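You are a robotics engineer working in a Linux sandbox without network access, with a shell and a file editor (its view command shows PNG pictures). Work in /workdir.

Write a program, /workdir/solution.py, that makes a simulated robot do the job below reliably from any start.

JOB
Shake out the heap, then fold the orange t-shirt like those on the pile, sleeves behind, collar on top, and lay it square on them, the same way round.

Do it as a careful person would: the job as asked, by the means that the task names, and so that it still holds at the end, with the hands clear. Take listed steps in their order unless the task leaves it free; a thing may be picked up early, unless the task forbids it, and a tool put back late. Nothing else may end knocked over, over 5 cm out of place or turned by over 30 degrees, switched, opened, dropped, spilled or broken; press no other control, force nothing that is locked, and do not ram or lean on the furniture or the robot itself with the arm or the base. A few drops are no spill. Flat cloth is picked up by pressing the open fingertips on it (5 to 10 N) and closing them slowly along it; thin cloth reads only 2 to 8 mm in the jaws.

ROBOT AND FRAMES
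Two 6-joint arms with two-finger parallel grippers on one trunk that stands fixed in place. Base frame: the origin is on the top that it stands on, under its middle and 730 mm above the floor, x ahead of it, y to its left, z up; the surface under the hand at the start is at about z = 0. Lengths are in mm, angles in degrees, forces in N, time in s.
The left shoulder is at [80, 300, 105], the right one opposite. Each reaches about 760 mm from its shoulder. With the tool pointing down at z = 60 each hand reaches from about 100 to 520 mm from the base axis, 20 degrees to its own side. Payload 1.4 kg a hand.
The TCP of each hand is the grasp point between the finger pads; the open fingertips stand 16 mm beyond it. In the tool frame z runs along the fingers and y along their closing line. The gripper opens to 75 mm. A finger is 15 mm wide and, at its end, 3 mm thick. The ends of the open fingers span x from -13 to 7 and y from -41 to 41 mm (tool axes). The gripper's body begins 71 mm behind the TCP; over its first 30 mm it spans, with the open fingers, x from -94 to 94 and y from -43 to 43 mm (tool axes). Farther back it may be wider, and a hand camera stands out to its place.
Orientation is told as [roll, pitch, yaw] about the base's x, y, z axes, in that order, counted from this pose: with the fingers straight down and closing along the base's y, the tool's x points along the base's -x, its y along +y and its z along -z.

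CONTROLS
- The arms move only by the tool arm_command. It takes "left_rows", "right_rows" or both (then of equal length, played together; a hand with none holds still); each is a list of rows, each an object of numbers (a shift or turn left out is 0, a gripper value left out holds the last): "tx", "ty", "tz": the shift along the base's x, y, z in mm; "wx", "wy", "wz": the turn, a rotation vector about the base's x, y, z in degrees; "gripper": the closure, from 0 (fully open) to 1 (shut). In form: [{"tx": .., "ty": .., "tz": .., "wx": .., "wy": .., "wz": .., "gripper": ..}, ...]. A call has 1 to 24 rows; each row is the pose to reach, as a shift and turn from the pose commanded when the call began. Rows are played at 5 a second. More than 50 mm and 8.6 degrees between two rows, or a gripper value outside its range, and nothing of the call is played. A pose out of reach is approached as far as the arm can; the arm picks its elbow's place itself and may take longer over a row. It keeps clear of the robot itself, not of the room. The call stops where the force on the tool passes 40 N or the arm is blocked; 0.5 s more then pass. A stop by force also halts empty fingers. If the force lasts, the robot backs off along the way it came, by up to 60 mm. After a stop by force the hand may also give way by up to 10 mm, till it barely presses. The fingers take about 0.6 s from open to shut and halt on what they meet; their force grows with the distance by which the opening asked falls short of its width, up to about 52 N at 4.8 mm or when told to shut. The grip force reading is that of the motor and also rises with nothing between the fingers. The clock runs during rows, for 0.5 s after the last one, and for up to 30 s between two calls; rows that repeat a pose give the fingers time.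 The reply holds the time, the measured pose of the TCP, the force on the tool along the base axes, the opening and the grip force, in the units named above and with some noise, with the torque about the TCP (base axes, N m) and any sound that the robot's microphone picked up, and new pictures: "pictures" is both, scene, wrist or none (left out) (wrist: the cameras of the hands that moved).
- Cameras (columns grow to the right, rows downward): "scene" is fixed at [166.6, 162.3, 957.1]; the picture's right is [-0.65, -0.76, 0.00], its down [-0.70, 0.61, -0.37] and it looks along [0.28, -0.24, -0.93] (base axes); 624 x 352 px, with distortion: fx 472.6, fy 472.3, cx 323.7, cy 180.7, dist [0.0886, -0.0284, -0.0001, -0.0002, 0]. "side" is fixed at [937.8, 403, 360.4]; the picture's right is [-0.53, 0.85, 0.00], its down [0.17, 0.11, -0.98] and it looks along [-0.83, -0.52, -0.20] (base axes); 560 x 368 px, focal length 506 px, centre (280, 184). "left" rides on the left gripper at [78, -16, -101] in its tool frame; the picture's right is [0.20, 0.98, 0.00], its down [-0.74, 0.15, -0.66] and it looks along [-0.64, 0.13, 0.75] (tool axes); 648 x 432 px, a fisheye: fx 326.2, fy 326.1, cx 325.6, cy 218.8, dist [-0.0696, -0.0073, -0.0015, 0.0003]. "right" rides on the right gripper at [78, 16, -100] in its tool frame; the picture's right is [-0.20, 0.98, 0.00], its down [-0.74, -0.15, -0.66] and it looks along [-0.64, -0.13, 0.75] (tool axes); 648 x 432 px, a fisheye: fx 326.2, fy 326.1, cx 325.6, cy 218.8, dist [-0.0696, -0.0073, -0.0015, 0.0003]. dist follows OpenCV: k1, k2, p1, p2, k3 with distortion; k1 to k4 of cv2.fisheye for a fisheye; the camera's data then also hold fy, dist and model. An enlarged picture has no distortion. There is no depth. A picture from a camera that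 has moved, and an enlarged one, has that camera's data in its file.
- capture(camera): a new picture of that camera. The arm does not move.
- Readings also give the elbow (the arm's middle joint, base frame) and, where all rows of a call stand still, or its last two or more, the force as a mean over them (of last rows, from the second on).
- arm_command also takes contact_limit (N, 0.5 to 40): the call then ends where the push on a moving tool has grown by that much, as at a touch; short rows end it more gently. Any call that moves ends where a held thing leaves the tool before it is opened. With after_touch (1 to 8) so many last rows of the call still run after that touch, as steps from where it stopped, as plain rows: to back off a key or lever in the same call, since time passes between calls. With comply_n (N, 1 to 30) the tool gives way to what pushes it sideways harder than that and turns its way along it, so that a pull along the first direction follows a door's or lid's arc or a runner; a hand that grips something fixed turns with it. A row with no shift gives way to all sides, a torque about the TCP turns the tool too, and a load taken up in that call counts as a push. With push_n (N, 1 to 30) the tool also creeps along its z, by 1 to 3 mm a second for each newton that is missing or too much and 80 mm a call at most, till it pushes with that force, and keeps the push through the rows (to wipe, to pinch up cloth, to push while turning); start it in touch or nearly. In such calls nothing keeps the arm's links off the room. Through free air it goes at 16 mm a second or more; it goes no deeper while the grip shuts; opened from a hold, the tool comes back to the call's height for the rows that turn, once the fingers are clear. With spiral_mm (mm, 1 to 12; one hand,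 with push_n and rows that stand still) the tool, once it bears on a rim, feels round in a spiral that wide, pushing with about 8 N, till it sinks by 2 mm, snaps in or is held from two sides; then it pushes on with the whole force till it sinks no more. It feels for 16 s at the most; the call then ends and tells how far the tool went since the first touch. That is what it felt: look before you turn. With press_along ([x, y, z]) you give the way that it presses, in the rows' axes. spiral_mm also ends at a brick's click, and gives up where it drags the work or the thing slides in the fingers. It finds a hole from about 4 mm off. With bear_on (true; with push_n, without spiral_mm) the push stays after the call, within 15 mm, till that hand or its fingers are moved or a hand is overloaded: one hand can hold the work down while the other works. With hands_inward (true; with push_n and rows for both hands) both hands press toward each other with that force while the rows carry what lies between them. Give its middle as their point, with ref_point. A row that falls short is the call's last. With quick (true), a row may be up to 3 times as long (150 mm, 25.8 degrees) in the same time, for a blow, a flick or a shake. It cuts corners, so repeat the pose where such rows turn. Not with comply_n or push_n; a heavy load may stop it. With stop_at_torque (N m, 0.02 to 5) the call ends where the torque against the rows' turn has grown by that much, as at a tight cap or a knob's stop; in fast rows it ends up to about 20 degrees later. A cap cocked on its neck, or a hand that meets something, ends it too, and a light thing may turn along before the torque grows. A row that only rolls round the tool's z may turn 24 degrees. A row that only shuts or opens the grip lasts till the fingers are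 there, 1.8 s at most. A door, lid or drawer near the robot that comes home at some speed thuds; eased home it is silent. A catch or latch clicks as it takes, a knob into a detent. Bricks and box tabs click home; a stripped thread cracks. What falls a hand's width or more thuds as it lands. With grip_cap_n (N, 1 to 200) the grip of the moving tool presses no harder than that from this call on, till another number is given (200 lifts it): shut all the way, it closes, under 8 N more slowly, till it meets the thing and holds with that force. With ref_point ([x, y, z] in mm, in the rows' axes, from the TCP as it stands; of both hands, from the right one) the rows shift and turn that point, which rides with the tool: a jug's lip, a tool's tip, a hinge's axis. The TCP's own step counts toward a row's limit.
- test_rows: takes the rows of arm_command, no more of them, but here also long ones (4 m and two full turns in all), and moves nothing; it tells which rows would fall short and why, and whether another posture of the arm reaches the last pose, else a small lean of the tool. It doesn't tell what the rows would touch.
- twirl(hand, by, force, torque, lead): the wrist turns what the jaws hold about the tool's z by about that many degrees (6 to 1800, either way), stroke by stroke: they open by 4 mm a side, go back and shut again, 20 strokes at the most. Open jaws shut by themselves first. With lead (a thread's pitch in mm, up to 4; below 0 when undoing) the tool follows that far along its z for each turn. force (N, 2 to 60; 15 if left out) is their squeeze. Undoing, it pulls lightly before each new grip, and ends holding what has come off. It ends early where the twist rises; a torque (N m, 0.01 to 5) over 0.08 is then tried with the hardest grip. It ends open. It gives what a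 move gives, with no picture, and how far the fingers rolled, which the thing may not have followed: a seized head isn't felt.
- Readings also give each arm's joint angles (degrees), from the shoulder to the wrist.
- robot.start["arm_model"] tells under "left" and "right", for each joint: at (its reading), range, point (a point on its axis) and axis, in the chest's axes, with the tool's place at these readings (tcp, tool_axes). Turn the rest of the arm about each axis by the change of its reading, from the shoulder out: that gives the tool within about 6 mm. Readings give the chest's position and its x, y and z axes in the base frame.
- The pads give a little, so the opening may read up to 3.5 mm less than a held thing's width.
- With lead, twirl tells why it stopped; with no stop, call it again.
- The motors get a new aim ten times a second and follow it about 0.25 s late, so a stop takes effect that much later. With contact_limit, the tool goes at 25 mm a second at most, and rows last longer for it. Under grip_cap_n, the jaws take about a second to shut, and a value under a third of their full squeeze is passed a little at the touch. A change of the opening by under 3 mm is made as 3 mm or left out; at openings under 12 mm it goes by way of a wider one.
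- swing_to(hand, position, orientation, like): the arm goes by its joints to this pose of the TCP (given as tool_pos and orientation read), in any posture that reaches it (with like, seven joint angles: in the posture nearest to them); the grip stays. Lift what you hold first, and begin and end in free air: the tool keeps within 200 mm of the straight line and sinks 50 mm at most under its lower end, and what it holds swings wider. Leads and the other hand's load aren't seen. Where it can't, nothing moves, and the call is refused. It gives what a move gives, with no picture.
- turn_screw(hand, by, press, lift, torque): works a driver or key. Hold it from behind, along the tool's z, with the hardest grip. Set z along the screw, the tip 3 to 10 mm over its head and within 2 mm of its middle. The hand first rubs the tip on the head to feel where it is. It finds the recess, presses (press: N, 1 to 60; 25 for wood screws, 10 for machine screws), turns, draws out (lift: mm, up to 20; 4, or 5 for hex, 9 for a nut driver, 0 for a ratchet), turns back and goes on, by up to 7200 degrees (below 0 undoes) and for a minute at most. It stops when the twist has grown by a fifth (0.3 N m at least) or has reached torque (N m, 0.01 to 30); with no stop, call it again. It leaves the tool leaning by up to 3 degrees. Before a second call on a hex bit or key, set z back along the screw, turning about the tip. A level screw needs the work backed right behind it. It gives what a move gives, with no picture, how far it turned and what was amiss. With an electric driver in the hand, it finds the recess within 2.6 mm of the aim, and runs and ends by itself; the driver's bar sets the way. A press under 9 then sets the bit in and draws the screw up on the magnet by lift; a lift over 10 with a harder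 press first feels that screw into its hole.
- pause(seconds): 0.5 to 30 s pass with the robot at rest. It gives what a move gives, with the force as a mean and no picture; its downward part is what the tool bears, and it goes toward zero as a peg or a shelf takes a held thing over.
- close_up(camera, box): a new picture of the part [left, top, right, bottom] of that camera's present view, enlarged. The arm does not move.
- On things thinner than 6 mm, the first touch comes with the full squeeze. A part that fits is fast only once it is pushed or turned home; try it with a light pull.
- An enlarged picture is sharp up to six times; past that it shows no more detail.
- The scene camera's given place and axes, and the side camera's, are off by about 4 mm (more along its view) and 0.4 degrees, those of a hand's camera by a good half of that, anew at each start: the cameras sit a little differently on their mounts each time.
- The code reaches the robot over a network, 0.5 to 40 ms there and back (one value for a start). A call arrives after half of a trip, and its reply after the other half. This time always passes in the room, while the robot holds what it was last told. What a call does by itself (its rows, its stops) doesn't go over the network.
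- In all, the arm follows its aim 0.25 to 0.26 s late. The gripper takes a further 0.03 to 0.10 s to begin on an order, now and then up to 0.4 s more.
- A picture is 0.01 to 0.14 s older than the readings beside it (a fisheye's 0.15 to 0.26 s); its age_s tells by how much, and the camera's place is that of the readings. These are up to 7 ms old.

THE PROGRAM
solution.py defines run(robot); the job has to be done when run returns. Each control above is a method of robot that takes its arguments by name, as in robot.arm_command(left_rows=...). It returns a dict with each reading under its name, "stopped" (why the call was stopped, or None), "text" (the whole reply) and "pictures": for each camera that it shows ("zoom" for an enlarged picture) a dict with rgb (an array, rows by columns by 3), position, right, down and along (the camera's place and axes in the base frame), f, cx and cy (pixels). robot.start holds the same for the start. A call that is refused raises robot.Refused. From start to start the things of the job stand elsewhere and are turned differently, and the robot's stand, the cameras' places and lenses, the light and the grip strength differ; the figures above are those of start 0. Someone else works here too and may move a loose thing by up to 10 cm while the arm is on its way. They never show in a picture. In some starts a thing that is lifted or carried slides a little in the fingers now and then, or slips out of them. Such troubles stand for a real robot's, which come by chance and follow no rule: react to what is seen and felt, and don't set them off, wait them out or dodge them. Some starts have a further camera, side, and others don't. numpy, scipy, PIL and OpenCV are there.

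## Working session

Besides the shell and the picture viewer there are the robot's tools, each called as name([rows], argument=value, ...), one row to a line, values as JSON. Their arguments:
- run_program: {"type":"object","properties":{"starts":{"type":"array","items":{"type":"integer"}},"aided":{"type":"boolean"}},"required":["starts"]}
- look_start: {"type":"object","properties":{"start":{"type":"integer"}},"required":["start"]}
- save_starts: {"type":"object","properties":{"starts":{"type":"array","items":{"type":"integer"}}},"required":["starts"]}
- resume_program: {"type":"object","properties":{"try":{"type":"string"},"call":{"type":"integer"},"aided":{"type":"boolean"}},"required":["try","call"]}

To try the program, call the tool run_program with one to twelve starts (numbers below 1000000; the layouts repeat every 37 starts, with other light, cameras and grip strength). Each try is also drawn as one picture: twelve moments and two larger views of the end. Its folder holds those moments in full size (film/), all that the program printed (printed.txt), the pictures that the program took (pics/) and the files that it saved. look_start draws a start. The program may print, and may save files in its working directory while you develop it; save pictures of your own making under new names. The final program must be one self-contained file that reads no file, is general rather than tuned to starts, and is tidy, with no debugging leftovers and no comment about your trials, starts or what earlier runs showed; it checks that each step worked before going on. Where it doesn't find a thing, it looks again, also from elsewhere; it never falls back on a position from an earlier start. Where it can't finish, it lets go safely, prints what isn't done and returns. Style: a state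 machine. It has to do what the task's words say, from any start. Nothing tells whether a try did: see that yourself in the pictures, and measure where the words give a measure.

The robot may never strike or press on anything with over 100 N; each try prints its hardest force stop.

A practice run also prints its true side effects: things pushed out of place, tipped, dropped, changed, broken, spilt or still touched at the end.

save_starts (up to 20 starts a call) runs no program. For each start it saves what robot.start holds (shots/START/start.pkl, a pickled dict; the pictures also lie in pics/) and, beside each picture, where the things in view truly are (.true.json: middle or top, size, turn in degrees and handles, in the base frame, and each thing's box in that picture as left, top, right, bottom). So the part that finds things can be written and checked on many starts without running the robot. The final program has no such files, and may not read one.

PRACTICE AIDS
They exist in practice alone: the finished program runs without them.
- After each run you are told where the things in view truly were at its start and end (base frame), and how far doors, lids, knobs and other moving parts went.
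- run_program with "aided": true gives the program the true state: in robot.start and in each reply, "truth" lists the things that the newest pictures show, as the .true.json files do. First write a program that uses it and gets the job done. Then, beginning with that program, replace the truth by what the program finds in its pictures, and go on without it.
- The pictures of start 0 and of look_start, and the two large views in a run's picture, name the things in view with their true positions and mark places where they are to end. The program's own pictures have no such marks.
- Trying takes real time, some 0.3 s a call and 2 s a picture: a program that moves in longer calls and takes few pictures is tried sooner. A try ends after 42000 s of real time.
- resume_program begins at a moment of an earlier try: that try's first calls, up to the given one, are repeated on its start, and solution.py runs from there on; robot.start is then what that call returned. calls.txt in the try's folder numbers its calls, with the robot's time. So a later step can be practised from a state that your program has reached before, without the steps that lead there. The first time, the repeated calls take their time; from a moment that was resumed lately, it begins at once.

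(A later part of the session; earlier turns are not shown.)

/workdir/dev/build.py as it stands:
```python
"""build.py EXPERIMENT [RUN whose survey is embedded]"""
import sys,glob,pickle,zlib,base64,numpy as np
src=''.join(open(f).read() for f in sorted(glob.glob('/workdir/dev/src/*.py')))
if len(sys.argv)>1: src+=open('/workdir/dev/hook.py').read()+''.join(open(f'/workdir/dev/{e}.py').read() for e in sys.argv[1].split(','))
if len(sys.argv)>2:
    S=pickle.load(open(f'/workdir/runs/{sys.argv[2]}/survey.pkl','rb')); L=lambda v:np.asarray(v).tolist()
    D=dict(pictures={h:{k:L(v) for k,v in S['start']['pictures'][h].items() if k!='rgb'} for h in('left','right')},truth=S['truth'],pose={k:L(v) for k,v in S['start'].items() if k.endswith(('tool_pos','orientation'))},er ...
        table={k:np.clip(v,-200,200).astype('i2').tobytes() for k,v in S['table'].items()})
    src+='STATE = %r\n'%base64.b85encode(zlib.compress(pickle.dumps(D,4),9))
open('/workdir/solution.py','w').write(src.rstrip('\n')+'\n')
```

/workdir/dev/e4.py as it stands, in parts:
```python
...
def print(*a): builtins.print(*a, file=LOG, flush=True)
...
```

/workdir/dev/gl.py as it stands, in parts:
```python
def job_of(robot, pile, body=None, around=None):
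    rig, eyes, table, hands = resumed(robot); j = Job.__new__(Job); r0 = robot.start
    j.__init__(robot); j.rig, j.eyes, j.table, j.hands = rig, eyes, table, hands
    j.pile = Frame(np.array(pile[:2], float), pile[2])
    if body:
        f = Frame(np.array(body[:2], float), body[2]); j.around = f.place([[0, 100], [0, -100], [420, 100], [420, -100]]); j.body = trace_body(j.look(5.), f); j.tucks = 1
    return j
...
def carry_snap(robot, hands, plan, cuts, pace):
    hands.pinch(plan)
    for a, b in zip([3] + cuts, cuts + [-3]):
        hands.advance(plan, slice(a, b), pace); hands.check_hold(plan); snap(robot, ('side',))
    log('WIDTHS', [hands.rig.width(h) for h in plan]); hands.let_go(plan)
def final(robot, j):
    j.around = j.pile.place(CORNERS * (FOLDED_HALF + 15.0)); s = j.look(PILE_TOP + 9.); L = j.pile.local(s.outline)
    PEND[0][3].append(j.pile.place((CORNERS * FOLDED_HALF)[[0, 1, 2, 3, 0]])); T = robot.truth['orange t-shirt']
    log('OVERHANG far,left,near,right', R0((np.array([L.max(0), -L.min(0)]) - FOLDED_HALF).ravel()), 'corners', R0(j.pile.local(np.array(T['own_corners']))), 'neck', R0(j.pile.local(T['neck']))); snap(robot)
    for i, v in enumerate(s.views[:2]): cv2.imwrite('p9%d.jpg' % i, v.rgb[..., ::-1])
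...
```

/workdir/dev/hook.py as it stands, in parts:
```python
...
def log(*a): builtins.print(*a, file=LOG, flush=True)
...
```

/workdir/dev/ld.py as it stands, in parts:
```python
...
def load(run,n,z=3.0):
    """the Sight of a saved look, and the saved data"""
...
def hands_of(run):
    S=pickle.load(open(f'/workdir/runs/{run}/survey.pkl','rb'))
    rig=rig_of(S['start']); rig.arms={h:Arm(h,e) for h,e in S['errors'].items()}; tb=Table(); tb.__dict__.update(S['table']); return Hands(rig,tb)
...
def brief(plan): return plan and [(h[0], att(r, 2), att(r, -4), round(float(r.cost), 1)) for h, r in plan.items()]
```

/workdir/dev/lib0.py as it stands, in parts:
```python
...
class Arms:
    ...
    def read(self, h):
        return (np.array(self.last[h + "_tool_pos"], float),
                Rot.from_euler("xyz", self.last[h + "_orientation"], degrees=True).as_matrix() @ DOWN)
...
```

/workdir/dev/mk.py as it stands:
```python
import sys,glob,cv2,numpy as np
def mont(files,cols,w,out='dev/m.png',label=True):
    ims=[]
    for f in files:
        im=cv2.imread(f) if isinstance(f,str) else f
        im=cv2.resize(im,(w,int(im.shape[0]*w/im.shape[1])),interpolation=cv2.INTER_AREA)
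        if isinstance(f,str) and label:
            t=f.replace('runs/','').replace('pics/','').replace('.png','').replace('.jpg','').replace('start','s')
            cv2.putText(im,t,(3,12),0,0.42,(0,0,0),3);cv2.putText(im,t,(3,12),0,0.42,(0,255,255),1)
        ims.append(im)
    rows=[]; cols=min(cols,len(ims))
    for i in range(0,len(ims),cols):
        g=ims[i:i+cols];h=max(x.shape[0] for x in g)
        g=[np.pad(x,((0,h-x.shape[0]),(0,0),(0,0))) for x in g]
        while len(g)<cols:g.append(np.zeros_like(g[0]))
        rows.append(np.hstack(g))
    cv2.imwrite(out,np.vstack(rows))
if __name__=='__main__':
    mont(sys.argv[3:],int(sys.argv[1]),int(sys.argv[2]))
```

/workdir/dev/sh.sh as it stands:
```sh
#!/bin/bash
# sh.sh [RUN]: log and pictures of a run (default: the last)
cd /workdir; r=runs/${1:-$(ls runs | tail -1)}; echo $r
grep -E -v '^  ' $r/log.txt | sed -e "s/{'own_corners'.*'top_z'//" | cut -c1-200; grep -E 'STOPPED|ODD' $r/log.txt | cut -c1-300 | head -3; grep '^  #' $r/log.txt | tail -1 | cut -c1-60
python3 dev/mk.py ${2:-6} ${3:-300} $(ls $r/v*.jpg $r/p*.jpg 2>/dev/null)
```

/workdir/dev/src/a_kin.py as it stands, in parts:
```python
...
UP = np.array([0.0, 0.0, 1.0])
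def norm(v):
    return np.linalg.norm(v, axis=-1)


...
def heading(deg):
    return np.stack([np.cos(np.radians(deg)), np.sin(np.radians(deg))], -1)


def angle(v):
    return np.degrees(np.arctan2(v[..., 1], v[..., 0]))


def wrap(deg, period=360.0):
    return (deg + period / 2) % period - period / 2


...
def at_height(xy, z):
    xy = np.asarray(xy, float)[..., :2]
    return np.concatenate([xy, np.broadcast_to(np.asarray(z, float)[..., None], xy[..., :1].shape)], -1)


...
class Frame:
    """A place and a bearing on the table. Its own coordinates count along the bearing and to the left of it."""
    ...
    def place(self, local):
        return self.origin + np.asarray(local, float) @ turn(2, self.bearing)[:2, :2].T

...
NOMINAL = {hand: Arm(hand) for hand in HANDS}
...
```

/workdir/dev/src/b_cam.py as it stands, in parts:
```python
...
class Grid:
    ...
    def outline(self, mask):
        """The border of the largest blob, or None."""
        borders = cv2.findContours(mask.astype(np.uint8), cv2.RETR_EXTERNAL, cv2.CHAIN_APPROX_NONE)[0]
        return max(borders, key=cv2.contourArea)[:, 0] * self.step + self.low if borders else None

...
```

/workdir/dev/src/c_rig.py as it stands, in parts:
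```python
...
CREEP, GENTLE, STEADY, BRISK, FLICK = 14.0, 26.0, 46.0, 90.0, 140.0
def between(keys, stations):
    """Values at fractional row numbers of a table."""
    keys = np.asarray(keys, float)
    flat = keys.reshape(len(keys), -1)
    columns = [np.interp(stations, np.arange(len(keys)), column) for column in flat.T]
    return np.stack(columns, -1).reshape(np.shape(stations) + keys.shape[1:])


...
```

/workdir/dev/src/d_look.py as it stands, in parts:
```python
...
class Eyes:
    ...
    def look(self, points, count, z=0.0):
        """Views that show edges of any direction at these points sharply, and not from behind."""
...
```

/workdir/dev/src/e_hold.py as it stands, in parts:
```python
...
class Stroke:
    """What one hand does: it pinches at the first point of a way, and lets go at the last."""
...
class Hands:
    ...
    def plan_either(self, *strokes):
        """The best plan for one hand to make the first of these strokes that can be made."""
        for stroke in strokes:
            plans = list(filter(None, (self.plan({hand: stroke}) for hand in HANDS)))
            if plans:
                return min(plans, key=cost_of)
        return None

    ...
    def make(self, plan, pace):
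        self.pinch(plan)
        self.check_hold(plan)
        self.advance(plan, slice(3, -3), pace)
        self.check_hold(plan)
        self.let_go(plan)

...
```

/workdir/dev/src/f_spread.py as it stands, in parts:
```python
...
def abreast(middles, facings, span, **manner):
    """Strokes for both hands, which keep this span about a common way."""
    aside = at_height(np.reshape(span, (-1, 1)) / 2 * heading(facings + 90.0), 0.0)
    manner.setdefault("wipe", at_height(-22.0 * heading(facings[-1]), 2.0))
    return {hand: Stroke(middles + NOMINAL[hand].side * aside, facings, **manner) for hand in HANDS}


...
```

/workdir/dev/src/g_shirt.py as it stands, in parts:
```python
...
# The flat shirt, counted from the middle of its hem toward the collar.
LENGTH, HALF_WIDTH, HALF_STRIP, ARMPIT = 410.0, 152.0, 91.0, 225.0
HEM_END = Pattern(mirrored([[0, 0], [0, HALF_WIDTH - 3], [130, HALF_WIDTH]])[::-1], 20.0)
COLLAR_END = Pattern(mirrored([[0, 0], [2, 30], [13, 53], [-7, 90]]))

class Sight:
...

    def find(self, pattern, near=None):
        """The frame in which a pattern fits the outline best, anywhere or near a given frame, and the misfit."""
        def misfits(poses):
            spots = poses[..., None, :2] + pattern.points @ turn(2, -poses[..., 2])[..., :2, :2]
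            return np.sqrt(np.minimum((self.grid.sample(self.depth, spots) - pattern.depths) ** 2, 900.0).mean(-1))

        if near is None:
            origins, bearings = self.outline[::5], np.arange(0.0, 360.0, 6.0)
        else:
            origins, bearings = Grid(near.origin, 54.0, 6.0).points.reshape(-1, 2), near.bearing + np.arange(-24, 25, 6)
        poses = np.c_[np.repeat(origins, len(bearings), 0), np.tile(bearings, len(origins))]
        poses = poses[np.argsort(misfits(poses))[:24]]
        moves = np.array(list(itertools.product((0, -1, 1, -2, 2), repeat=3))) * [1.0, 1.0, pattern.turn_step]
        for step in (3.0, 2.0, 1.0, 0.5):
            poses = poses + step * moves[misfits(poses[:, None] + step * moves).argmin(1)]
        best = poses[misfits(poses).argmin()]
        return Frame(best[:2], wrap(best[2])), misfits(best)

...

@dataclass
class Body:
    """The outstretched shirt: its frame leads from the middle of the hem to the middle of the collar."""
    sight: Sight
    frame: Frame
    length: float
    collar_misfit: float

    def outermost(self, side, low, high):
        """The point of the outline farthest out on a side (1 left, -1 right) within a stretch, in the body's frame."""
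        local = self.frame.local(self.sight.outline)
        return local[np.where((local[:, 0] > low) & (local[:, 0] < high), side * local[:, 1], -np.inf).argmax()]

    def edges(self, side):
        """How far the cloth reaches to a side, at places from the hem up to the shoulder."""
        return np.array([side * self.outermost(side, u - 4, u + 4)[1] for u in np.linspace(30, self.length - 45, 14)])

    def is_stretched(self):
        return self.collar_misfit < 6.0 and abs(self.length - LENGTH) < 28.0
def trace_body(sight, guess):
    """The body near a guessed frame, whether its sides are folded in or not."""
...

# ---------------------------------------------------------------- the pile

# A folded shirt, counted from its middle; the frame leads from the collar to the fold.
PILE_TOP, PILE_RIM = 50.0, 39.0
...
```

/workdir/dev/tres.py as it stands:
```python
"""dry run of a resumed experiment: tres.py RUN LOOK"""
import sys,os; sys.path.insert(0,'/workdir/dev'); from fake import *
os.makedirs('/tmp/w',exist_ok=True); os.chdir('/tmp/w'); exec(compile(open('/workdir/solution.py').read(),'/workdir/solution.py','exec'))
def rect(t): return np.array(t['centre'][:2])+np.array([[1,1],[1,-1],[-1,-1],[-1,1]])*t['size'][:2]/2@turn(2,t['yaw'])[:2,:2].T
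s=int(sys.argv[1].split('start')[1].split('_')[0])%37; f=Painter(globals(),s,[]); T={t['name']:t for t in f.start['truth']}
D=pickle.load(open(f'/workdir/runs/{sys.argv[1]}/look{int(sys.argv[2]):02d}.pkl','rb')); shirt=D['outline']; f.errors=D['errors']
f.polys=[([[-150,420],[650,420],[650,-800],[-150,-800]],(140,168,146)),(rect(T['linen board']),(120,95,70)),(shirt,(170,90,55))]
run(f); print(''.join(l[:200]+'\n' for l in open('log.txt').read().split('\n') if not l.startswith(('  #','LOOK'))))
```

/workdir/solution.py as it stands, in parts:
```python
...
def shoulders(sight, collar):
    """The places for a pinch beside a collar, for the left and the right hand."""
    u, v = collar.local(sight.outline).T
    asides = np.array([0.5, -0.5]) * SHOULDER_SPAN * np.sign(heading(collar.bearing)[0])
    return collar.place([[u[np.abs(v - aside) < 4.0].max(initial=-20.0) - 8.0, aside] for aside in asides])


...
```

View /workdir/dev/m.png

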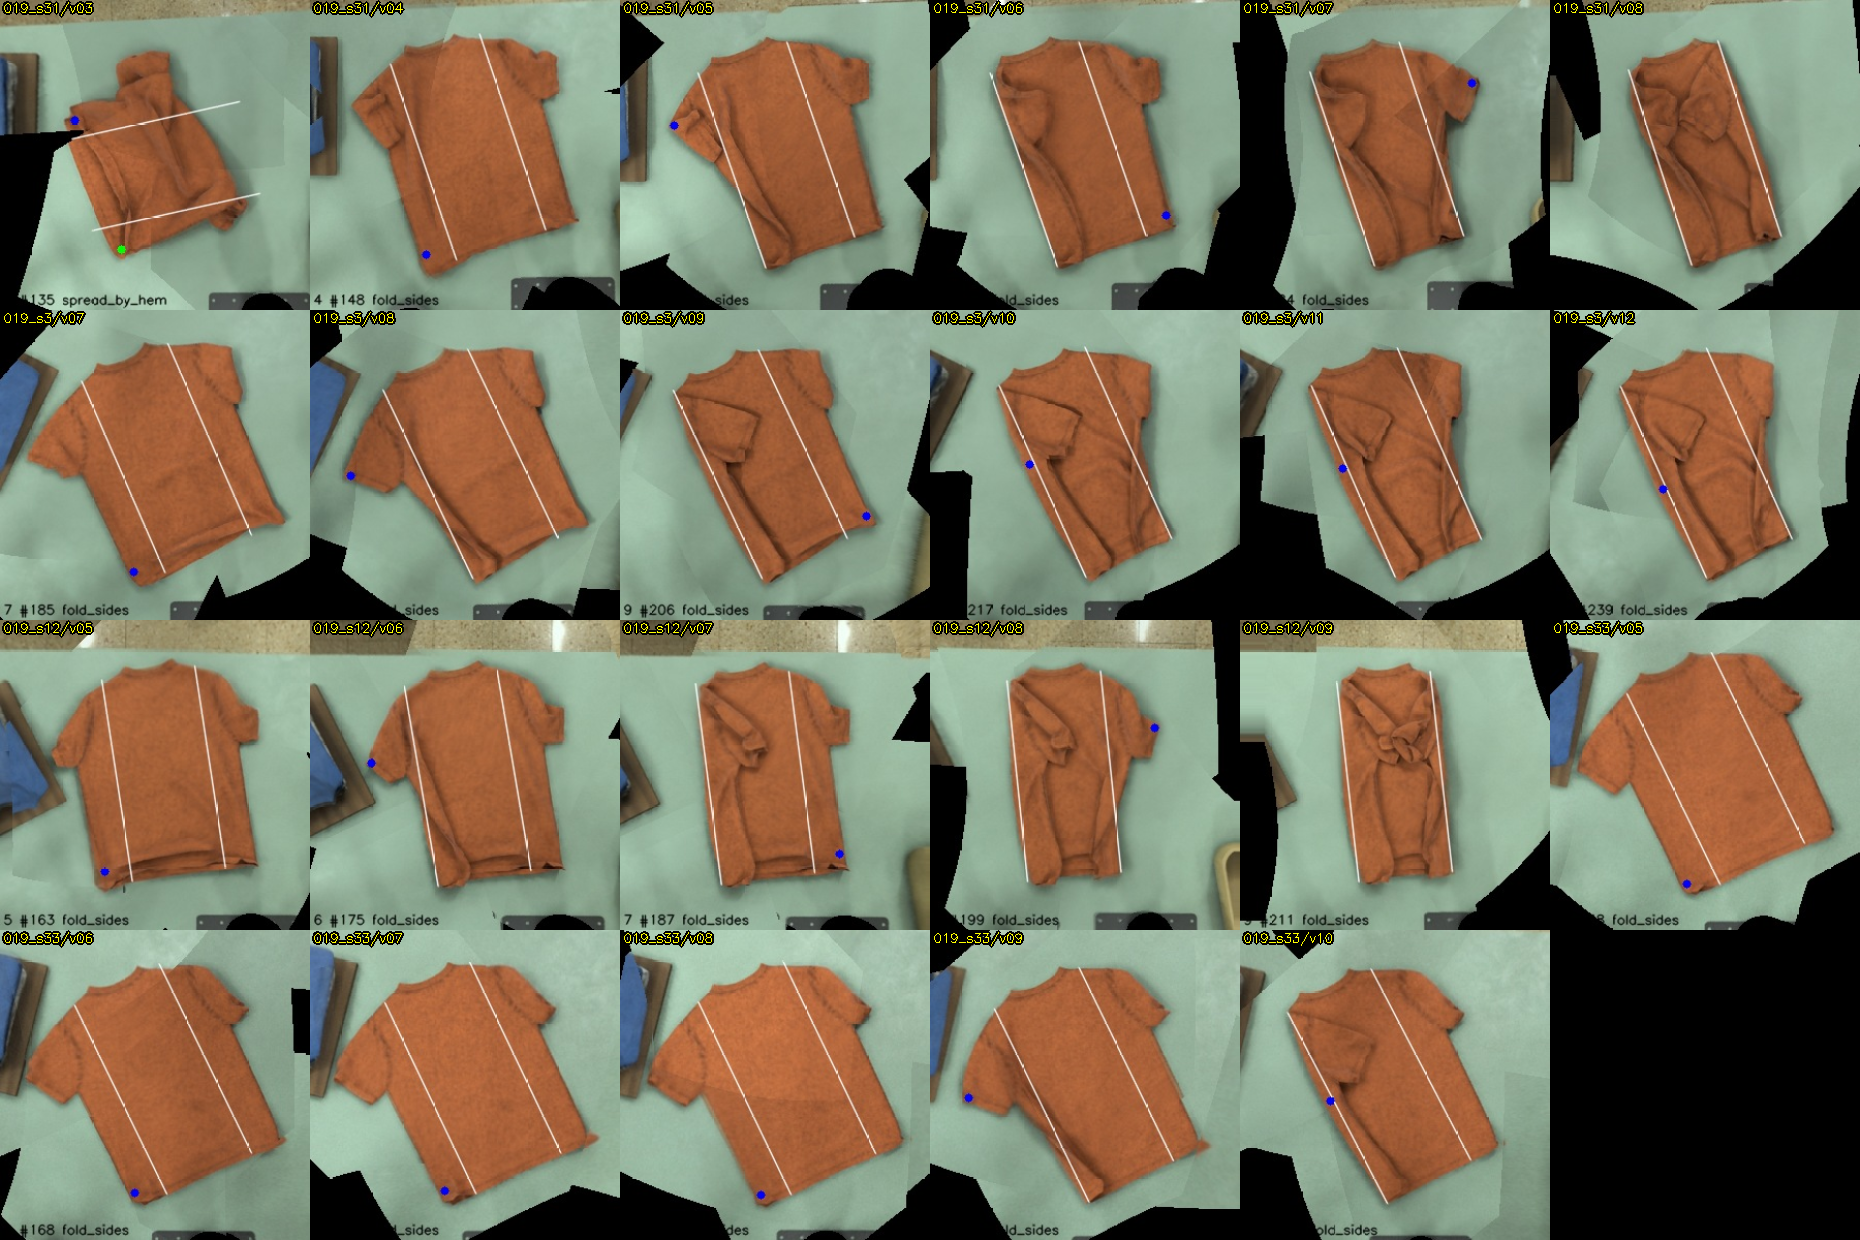

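```bash
cd /workdir; grep -A7 'LOOK [567] ' runs/019_start33/log.txt | grep -v 'own_corners' | cut -c1-170 | head -24; cat > dev/src/h_fold.py <<'EOF'
# ---------------------------------------------------------------- folding

def arc(start, end, height):
    phase = np.linspace(0.0, np.pi, 9)
    share = 0.35 * (1.0 - np.cos(phase)) + 0.3 * phase / np.pi
    return between([start, end], share) + np.outer(height * np.sin(phase), UP)


def next_tuck(body):
    """The point to fold in next, in the body's frame: on each side the hem, then the sleeve."""
    for side, stretch in itertools.product((1, -1), ((42.0, 50.0), (ARMPIT, np.inf))):
        tip = body.outermost(side, *stretch)
        if side * tip[1] > HALF_STRIP + 30.0:
            return tip
    return None


def plan_tuck(hands, body, tip):
    """A plan to turn a point of the edge over the fold line. A sleeve goes a little further, to draw the armpit in."""
    side = np.sign(tip[1])
    inward, radius = -side * heading(body.frame.bearing + 90.0), abs(tip[1]) - 10.0 - HALF_STRIP
    start = body.frame.place(tip) + 10.0 * inward
    end = body.frame.place([tip[0] + 14.0 * (tip[0] > ARMPIT), side * (HALF_STRIP - radius + 2.0)])
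    stroke = Stroke(arc(at_height(start, 2.0), at_height(end, 12.0), 0.8 * radius), angle(inward), 30.0,
                    slant=np.linspace(20.0, -25.0, 9), opening=40.0, wipe=at_height(25.0 * inward, 0.0))
    return hands.plan_either(stroke, replace(stroke, slant=0.0, leeway=90.0))


def from_points(strokes, points):
    for stroke, point in zip(strokes.values(), points):
        stroke.way[0, :2] = point
    return strokes


def plan_double(hands, body):
    """A plan to take the strip by its hem and lay that on the shoulders."""
    frame, span = body.frame, 2.0 * HALF_STRIP - 44.0
    points = [body.sight.rear(frame, side * span / 2, 4.0) for side in (1, -1)]
    way = arc(at_height(np.mean(points, 0), 3.0), at_height(frame.place([body.length - 66.0, 0.0]), 26.0), 135.0)
    strokes = abreast(way, np.full(9, frame.bearing), span, slant=np.linspace(9.0, -35.0, 9),
                      wipe=at_height(30.0 * heading(frame.bearing), 0.0))
    return hands.plan(from_points(strokes, points))


# ---------------------------------------------------------------- stacking

# How a held edge is raised off the table and laid down again: ahead and up, as shares of the length that hangs.
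RAISING = np.array([[0, 0], [0.06, 0.25], [0.25, 0.58], [0.55, 0.85], [0.8, 1.1], [0.8, 1.4]])
LAYING = np.array([[-0.57, 1.15], [-0.55, 0.97], [-0.45, 0.83], [-0.28, 0.68], [-0.07, 0.52], [0.15, 0.36],
                   [0.32, 0.21], [0.39, 0.11]])


def carrying_ends(point, facing, length, target):
    """The ways that raise cloth which lies ahead of a point, and that lay it, turned over, about a target."""
    raised = at_height(point + np.outer(length * RAISING[:, 0], heading(facing)), 3.0 + length * RAISING[:, 1])
    return raised, at_height(target.place(length * LAYING * [1.0, 0.0]), PILE_TOP + length * LAYING[:, 1])


def plan_stack(hands, packet, target):
    """A plan to take the packet by both ends of its fold and lay it face up on the target."""
    span = packet.width - 54.0
    points = [packet.sight.rear(packet.frame, side * span / 2, 10.0) for side in (1, -1)]
    raised, laid = carrying_ends(np.mean(points, 0), packet.frame.bearing, packet.length, target)
    way = np.vstack([raised, np.linspace(raised[-1], laid[0], 4)[1:-1], laid])
    facings = np.interp(np.arange(len(way)), [5, 8], [packet.frame.bearing, target.bearing])
    strokes = abreast(way, facings, span, slant=np.linspace(15.0, 0.0, len(way)), opening=52.0,
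                      wipe=at_height(22.0 * heading(target.bearing), 3.0))
    return hands.plan(from_points(strokes, points))


def corner_strokes(hand, packet, target):
    """Strokes in which one hand takes the packet by an end of its fold and swings it round its own foot."""
    foot, diagonal = NOMINAL[hand].foot[:2], np.hypot(packet.length, packet.width) - 20.0
    for side in (1, -1):
        skew = side * np.degrees(np.arctan2(packet.width, packet.length))
        facing, goal = packet.frame.bearing - skew, Frame(target.origin, target.bearing + skew)
        point = packet.sight.outline[(packet.sight.outline @ heading(facing)).argmin()] + 16.0 * heading(facing)
        raised, laid = carrying_ends(point, facing, diagonal, goal)
        ends = np.array([raised[-1], laid[0]])
        radii, bearings, heights = np.linspace(*np.c_[norm(ends[:, :2] - foot), angle(ends[:, :2] - foot), ends[:, 2]], 8)[1:-1].T
        way = np.vstack([raised, at_height(foot + radii[:, None] * heading(bearings), heights), laid])
        facings = np.interp(np.arange(len(way)), [5, 12], [facing, facing + wrap(goal.bearing - facing)])
        yield Stroke(way, facings, 45.0, opening=52.0, wipe=at_height(22.0 * heading(goal.bearing), 3.0))


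EOF
python3 - <<'EOF'
p='/workdir/dev/src/g_shirt.py'; s=open(p).read()
s=s.replace('152.0, 91.0, 225.0','152.0, 81.0, 225.0').replace('[13, 53], [-7, 90]','[13, 53], [-1, 78]')
s=s.replace('''    def find(self, pattern''','''    def rear(self, frame, aside, inset):
        """The place that lies this far inside the cloth's rear edge, and this far aside in a frame."""
        u, v = frame.local(self.outline).T
        return frame.place([u[(u + 50.0 * np.maximum(np.abs(v - aside), 4.0)).argmin()] + inset, aside])

    def find(self, pattern''')
s=s.replace('''# ---------------------------------------------------------------- the pile
''','''@dataclass
class Packet:
    """The folded shirt, still face down: its frame leads from the middle of the fold to the collar."""
    sight: Sight
    frame: Frame
    length: float
    width: float


def trace_packet(sight, guess):
    """The packet that lies along a guessed frame."""
    local = guess.local(sight.points)
    low, high = np.percentile(local, 1, axis=0) - 3.0, np.percentile(local, 99, axis=0) + 3.0
    return Packet(sight, Frame(guess.place([low[0], (low[1] + high[1]) / 2]), guess.bearing), *(high - low))


# ---------------------------------------------------------------- the pile
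''')
open(p,'w').write(s)
EOF
cat > dev/g2.py <<'EOF'
def main(robot):
    j = job_of(robot, (431, 249, 1.2)); f = Frame(np.array([156., -183.]), 18.); j.around = f.place([[0, 200], [0, -200], [420, 240], [420, -240]]); j.body = trace_body(j.look(), f)
    for i in range(5):
        tip = next_tuck(j.body)
        if tip is None: break
        j.hands.make(plan_tuck(j.hands, j.body, tip), GENTLE); j.body = trace_body(j.look(5.), j.body.frame)
    carry_snap(robot, j.hands, plan_double(j.hands, j.body), [7], 30.)
    p = trace_packet(j.look(10.), j.body.frame); log('PACKET', p.frame, p.length, p.width, 'call', robot.n)
    plan = min(filter(None, (j.hands.plan({'left': s}) for s in corner_strokes('left', p, j.pile))), key=cost_of)
    carry_snap(robot, j.hands, plan, [6, 8, 12, 15, 17, 19], 34.); final(robot, j)
EOF
python3 dev/build.py trace,gl,g2 019_start31; python3 dev/tres.py 019_start31 4 | tail -12; sed -n 145,150p runs/019_start31/calls.txt | cut -c1-100
cat > dev/t4.py <<'EOF'
exec(open('/workdir/dev/ld.py').read())
s,D=load('024_start31',1,10.); H=hands_of('019_start31'); p=trace_packet(s,Frame(np.array([156.,-183]),18.3)); print(p.frame,p.length,p.width)
T=Frame(np.array([431.,249]),1.2); print(brief(plan_stack(H,p,T)),[brief(H.plan({'left':s})) for s in corner_strokes('left',p,T)])
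EOF
python3 dev/t4.py
```

```text
PINCH [('r', (0, 0, 0), (0, 10, 0), 1.5)]
  #159 t=283.1 (+7.0, 23 rows, real 1663) l [174, 507, 338] F[0, 0, 1] w0.0 r [162, -162, 20] F[0, 1, 6] w0.0  
  #160 t=283.8 (+0.7, 1 rows, real 1669) l [174, 507, 338] F[1, -1, 0] w0.0 r [162, -163, 21] F[-1, 0, 1] w0.0  
SETBACK fold_sides a hand is empty
  #161 t=286.8 (+3.0, 10 rows, real 1686) l [173, 506, 335] F[0, 0, -1] w39.9 r [161, -170, 148] F[0, 1, 0] w39.9  
  #162 t=289.4 (+2.6, 10 rows, real 1688) l [173, 505, 336] F[0, 0, 0] w0.0 r [370, -134, 244] F[0, -1, -2] w0.0  
  #164 t=291.2 (+1.8, 6 rows, real 1690) l [173, 505, 336] F[0, 1, 1] w0.0 r [487, -395, 251] F[0, 1, 0] w0.0  
--
PINCH [('r', (0, 0, 0), (0, 10, 0), 1.4)]
  #169 t=303.0 (+6.3, 22 rows, real 1711) l [173, 505, 336] F[0, -1, 0] w0.0 r [165, -163, 20] F[1, 2, 8] w0.0  
  #170 t=303.7 (+0.7, 1 rows, real 1716) l [173, 505, 336] F[1, 0, 1] w0.0 r [166, -166, 21] F[0, 1, 1] w0.0  
SETBACK fold_sides a hand is empty
  #171 t=306.7 (+3.0, 10 rows, real 1736) l [173, 506, 335] F[0, -1, 0] w39.9 r [164, -172, 147] F[0, -1, 0] w39.9  
  #172 t=309.3 (+2.6, 10 rows, real 1738) l [260, -50, 306] F[0, 1, -2] w0.0 r [176, -502, 338] F[0, 0, -2] w0.0  
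  #174 t=311.9 (+2.6, 10 rows, real 1741) l [174, 507, 336] F[-1, -1, 1] w0.0 r [304, -393, 375] F[0, -1, 1] w0.0  
--
PINCH [('r', (0, 0, 0), (0, 10, 0), 1.4)]
  #178 t=319.5 (+5.7, 21 rows, real 1759) l [174, 507, 336] F[0, 0, 0] w0.0 r [170, -165, 21] F[0, 2, 9] w0.7  
  #179 t=320.2 (+0.7, 1 rows, real 1766) l [174, 507, 336] F[0, 1, 0] w0.0 r [170, -167, 21] F[0, 0, 2] w0.7  
SETBACK fold_sides a hand is empty
  #180 t=323.2 (+3.0, 10 rows, real 1789) l [173, 507, 335] F[-1, 0, -1] w39.9 r [168, -174, 146] F[1, 0, 0] w39.9  
  #181 t=326.0 (+2.8, 11 rows, real 1791) l [264, 72, 481] F[1, 1, 1] w0.0 r [176, -502, 336] F[0, 2, -1] w0.0  
  #183 t=328.8 (+2.8, 11 rows, real 1793) l [176, 508, 338] F[1, 1, 1] w0.0 r [545, -197, 296] F[-1, 0, -1] w0.0  
WIDTHS [5, 5]
PACKET Frame(origin=array([ 163.6, -188.8]), bearing=18.44457083995515) 391.16403282153397 346.2625584036613 call 69
Traceback (most recent call last):
  File "/workdir/solution.py", line 1523, in run
    try: main(robot)
         ~~~~^^^^^^^
  File "/workdir/solution.py", line 1565, in main
    plan = min(filter(None, (j.hands.plan({'left': s}) for s in corner_strokes('left', p, j.pile))), key=cost_of)
ValueError: min() iterable argument is empty



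145 247.4 s capture
146 250.1 s arm_command
147 252.8 s arm_command
148 252.8 s capture
149 257.2 s arm_command
150 265.7 s arm_command
Frame(origin=array([ 319.8, -129.6]), bearing=18.3) 221.48977113509554 206.01359162891595
[('r', (0, -30, 0), (15, -30, -30), 9.2), ('l', (0, -10, 0), (0, 0, 15), 2.4)] [[('l', (0, 0, 0), (0, -10, 15), 5.9)], [('l', (-15, -30, 0), (15, 0, 15), 9.7)]]
```

```bash
cd /workdir; sed -i 's/np.percentile(local, 1, axis=0) - 3.0, np.percentile(local, 99, axis=0) + 3.0/np.percentile(local, 0.2, axis=0) - 1.0, np.percentile(local, 99.8, axis=0) + 1.0/' dev/src/g_shirt.py; python3 dev/t4.py | head -1; python3 dev/build.py trace,gl,g2 019_start31
```

```text
Frame(origin=array([ 317.5, -130.8]), bearing=18.3) 232.770909452289 211.4379235510988
```

resume_program(try="019_start31", call=148, aided=true)

```text
start 31: the program ran to its end; ended at 440 s after 93 calls; force stops 0; side effects: none; picture: runs/025_start31/film.png
truly, at the start (base frame, mm): orange t-shirt middle [390.0, -182.0, 32.0], its own corners (two of the hem, then the upper outer ends) [[380.0, -226.0, 2.0], [375.0, -163.0, 1.0], [370.0, -85.0, 1.0], [453.0, -205.0, 1.0]], the middle of its top edge [374.0, -152.0, 51.0], 20% lying open; folded blue t-shirt middle [430.0, 248.0, 39.0], turned 91.0 degrees; folded white t-shirt middle [431.0, 258.0, 18.0], turned 88.0 degrees; linen board middle [431.0, 253.0, 4.0], turned 89.0 degrees; small wash basket middle [139.0, -550.0, 33.0], turned 103.0 degrees
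truly, at the end (base frame, mm): orange t-shirt middle [431.0, 233.0, 61.0], its own corners (two of the hem, then the upper outer ends) [[356.0, 178.0, 51.0], [365.0, 277.0, 53.0], [401.0, 223.0, 79.0], [386.0, 122.0, 11.0]], the middle of its top edge [317.0, 194.0, 50.0], 31% lying open; folded blue t-shirt middle [430.0, 248.0, 39.0], turned 91.0 degrees; folded white t-shirt middle [431.0, 258.0, 18.0], turned 88.0 degrees; linen board middle [431.0, 253.0, 4.0], turned 89.0 degrees; small wash basket middle [139.0, -550.0, 33.0], turned 103.0 degrees
```

```bash
cd /workdir; dev/sh.sh "" 6 315
```

```text
runs/025_start31
BODY [159, -178] 19 len 401 k 3.1 [157, 154, 154, 152, 150, 167, 181] [157, 158, 158, 160, 167, 209, 197]
LOOK 0 0 #8   call 8 area 131344 : 31, 'lies_open': 0.89}
PINCH [('r', (-15, 10, 0), (-15, 10, 0), 1.6)]
BODY [156, -182] 18 len 403 k 1.8 [79, 80, 80, 90, 120, 158, 147] [150, 152, 153, 155, 158, 209, 198]
LOOK 1 1 #20   call 20 area 109824 : 31, 'lies_open': 0.77}
PINCH [('r', (0, -40, 0), (0, -10, 0), 4.2)]
BODY [155, -182] 20 len 395 k 3.4 [81, 81, 81, 77, 68, 71, 74] [152, 155, 157, 159, 163, 216, 213]
LOOK 2 2 #30   call 30 area 98096 : 42, 'lies_open': 0.69}
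PINCH [('r', (0, 10, 0), (0, 0, 0), 1.4)]
BODY [152, -180] 17 len 396 k 2.6 [81, 83, 85, 84, 80, 79, 86] [82, 81, 84, 99, 186, 195, 150]
LOOK 3 3 #42   call 42 area 81060 : 42, 'lies_open': 0.57}
PINCH [('r', (0, 0, 0), (0, 0, 0), 0.4)]
BODY [153, -183] 18 len 396 k 2.2 [82, 85, 89, 90, 89, 93, 94] [83, 82, 80, 82, 80, 82, 85]
LOOK 4 4 #52   call 52 area 68276 : 41, 'lies_open': 0.48}
PINCH [('r', (30, 30, 0), (15, 10, 30), 12.9), ('l', (-15, -30, 0), (-15, -20, 30), 7.6)]
WIDTHS [4.1, 3.5]
PACKET Frame(origin=array([ 323.6, -131.3]), bearing=18.083817276718282) 225.05145025495636 191.62157624209823 call 67
LOOK 5 5 #67   call 67 area 36864 : 44, 'lies_open': 0.28}
PINCH [('l', (0, 0, 0), (0, -10, 15), 5.7)]
WIDTHS [6.2]
OVERHANG far,left,near,right [-14, 4, 11, 63] corners [[-76, -69], [-65, 29], [-31, -25], [-48, -126]] neck [-115, -53]
LOOK 6 6 #91   call 91 area 41304 : 106, 'lies_open': 0.31}
  #90 t=439.8 (+2.4, 9 rows, real 810) l [556, 305, 282] F[-
```

View /workdir/dev/m.png

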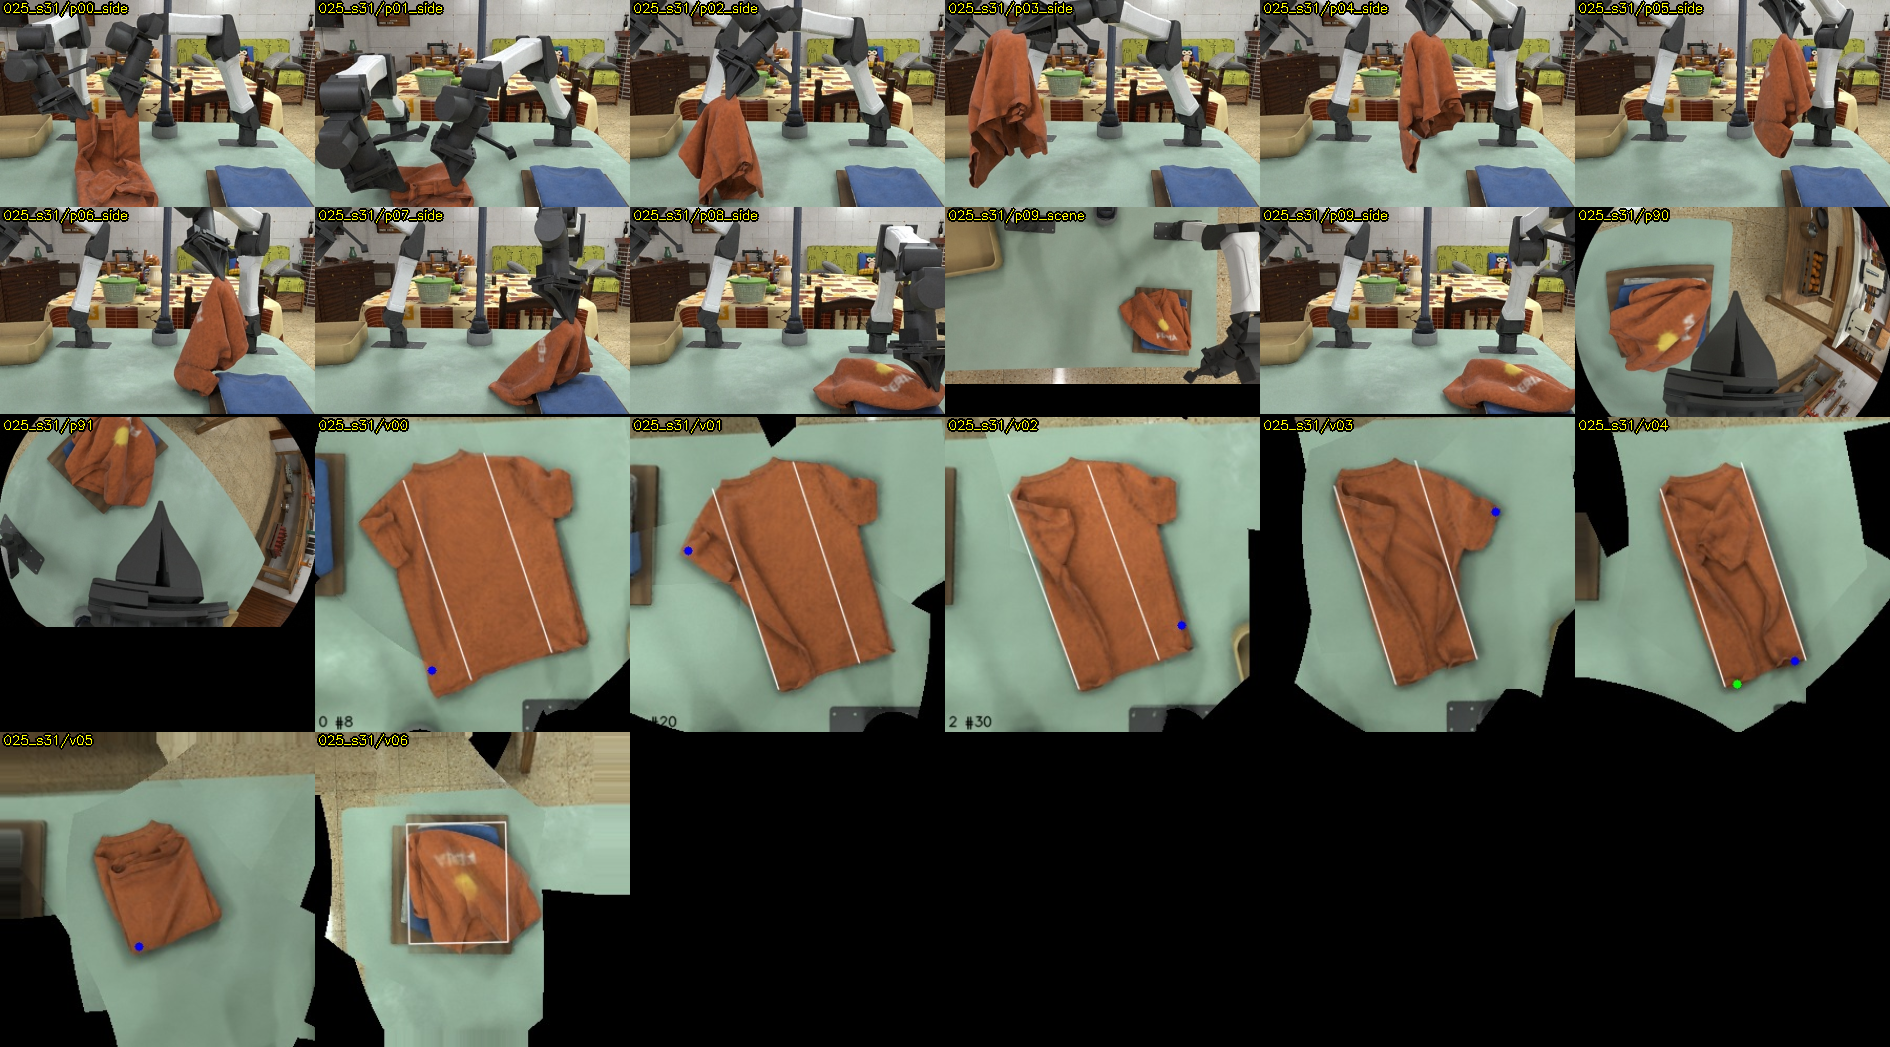

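```bash
cd /workdir; for r in 011 012 013 014 015 016 017 018; do echo $r $(ls runs/${r}_start31/*.jpg 2>/dev/null | xargs -n1 basename | tr '\n' ' '); done; tail -n 12 dev/f5.py | cut -c1-260; python3 dev/mk.py 8 240 $(ls runs/01[5-7]_start31/{p*side,v*}.jpg)
```

```text
011
012 v00.jpg
013 v00.jpg v01.jpg v02.jpg v03.jpg v04.jpg v05.jpg v06.jpg v07.jpg v08.jpg
014
015 p00_side.jpg p01_side.jpg p02_side.jpg p03_side.jpg p04_side.jpg p05_side.jpg p06_scene.jpg p06_side.jpg p90.jpg p91.jpg v00.jpg v01.jpg v02.jpg
016 p00_side.jpg p01_side.jpg p02_side.jpg p03_side.jpg p04_side.jpg p05_side.jpg p06_scene.jpg p06_side.jpg p90.jpg p91.jpg v00.jpg v01.jpg
017 p00_side.jpg p01_side.jpg p02_side.jpg p03_side.jpg p04_side.jpg p05_side.jpg p06_scene.jpg p06_side.jpg p90.jpg p91.jpg v00.jpg v01.jpg
018 p00_side.jpg p01_side.jpg p02_side.jpg p03_side.jpg p04_side.jpg p05_side.jpg p06_scene.jpg p06_side.jpg p90.jpg p91.jpg v00.jpg v01.jpg
def main(robot, rig, eyes, table, hands):
    g = Frame(np.array([155., -165.]), 18.); s = look_at_shirt(eyes, g.place([[0, 100], [0, -100], [420, 100], [420, -100]]), 6.); f, length = strip_of(s, g)
    f = Frame(f.place([0, -10]), f.bearing); pile = pile_truth(robot); pile = Frame(pile.origin, wrap(pile.bearing + 180)); spot = Frame(np.array([300., -30.]), 10.)
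    layfold(robot, hands, eyes, s, f, spot, 0.)
    s = look_at_shirt(eyes, box(spot, 120, 100), 12.); f = packet_of(s, spot); ax = heading(f.bearing)
    a = end_at(s, f, 0, 1) - 10 * ax; sh = np.linspace(0, 1, 5)[1:, None]; lift = at_height(a - 100 * sh ** 1.3 * ax, 4 + 300 * sh[:, 0]); sh = np.linspace(1, 0, 6)
    lay = at_height(pile.place(np.c_[105 - 240 * sh, 0 * sh]), 62 + 200 * sh); over = np.linspace(lift[-1], lay[0] + 40 * UP, 4)[1:]
    st = Stroke(np.vstack([at_height(a, 4.), lift, over, lay]), np.r_[[f.bearing] * 5, np.linspace(f.bearing, pile.bearing, 3), [pile.bearing] * 6], 0., opening=64.)
    plan = hands.plan({'left': st}); log(brief(plan)); save_sight(robot, eyes, s, 'carry', [a])
    carry_snap(robot, hands, plan, [4, 7, 10, 13, 16], GENTLE * 1.4); final(robot, eyes, pile)basename: missing operand
Try 'basename --help' for more information.
basename: missing operand
Try 'basename --help' for more information.
```

View /workdir/dev/m.png

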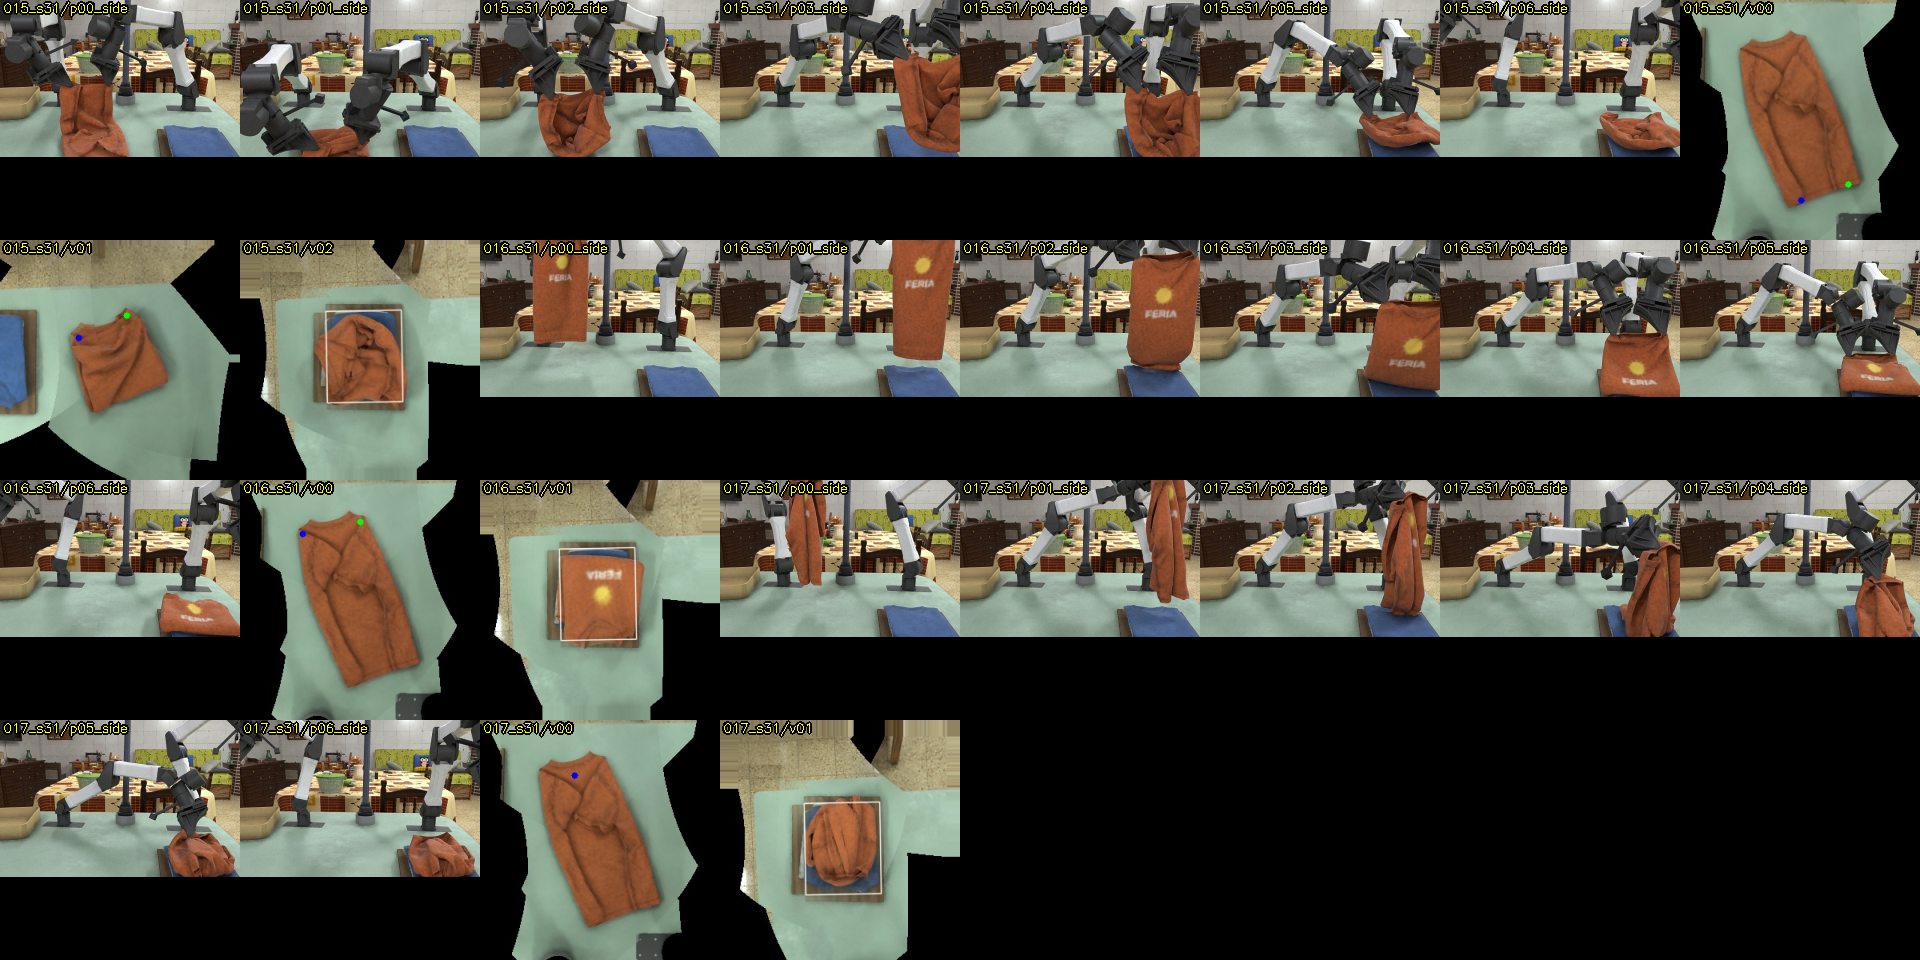

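```bash
cd /workdir; python3 dev/mk.py 6 300 $(ls runs/018_start31/{p0[1235]*side,v*}.jpg); grep -n . runs/025_start31/calls.txt | sed -n '213,217p' | cut -c1-60
```

```text
213:213 397.3 s arm_command
214:214 399.0 s arm_command
215:215 399.1 s capture
216:216 402.3 s arm_command
217:217 415.8 s arm_command
```

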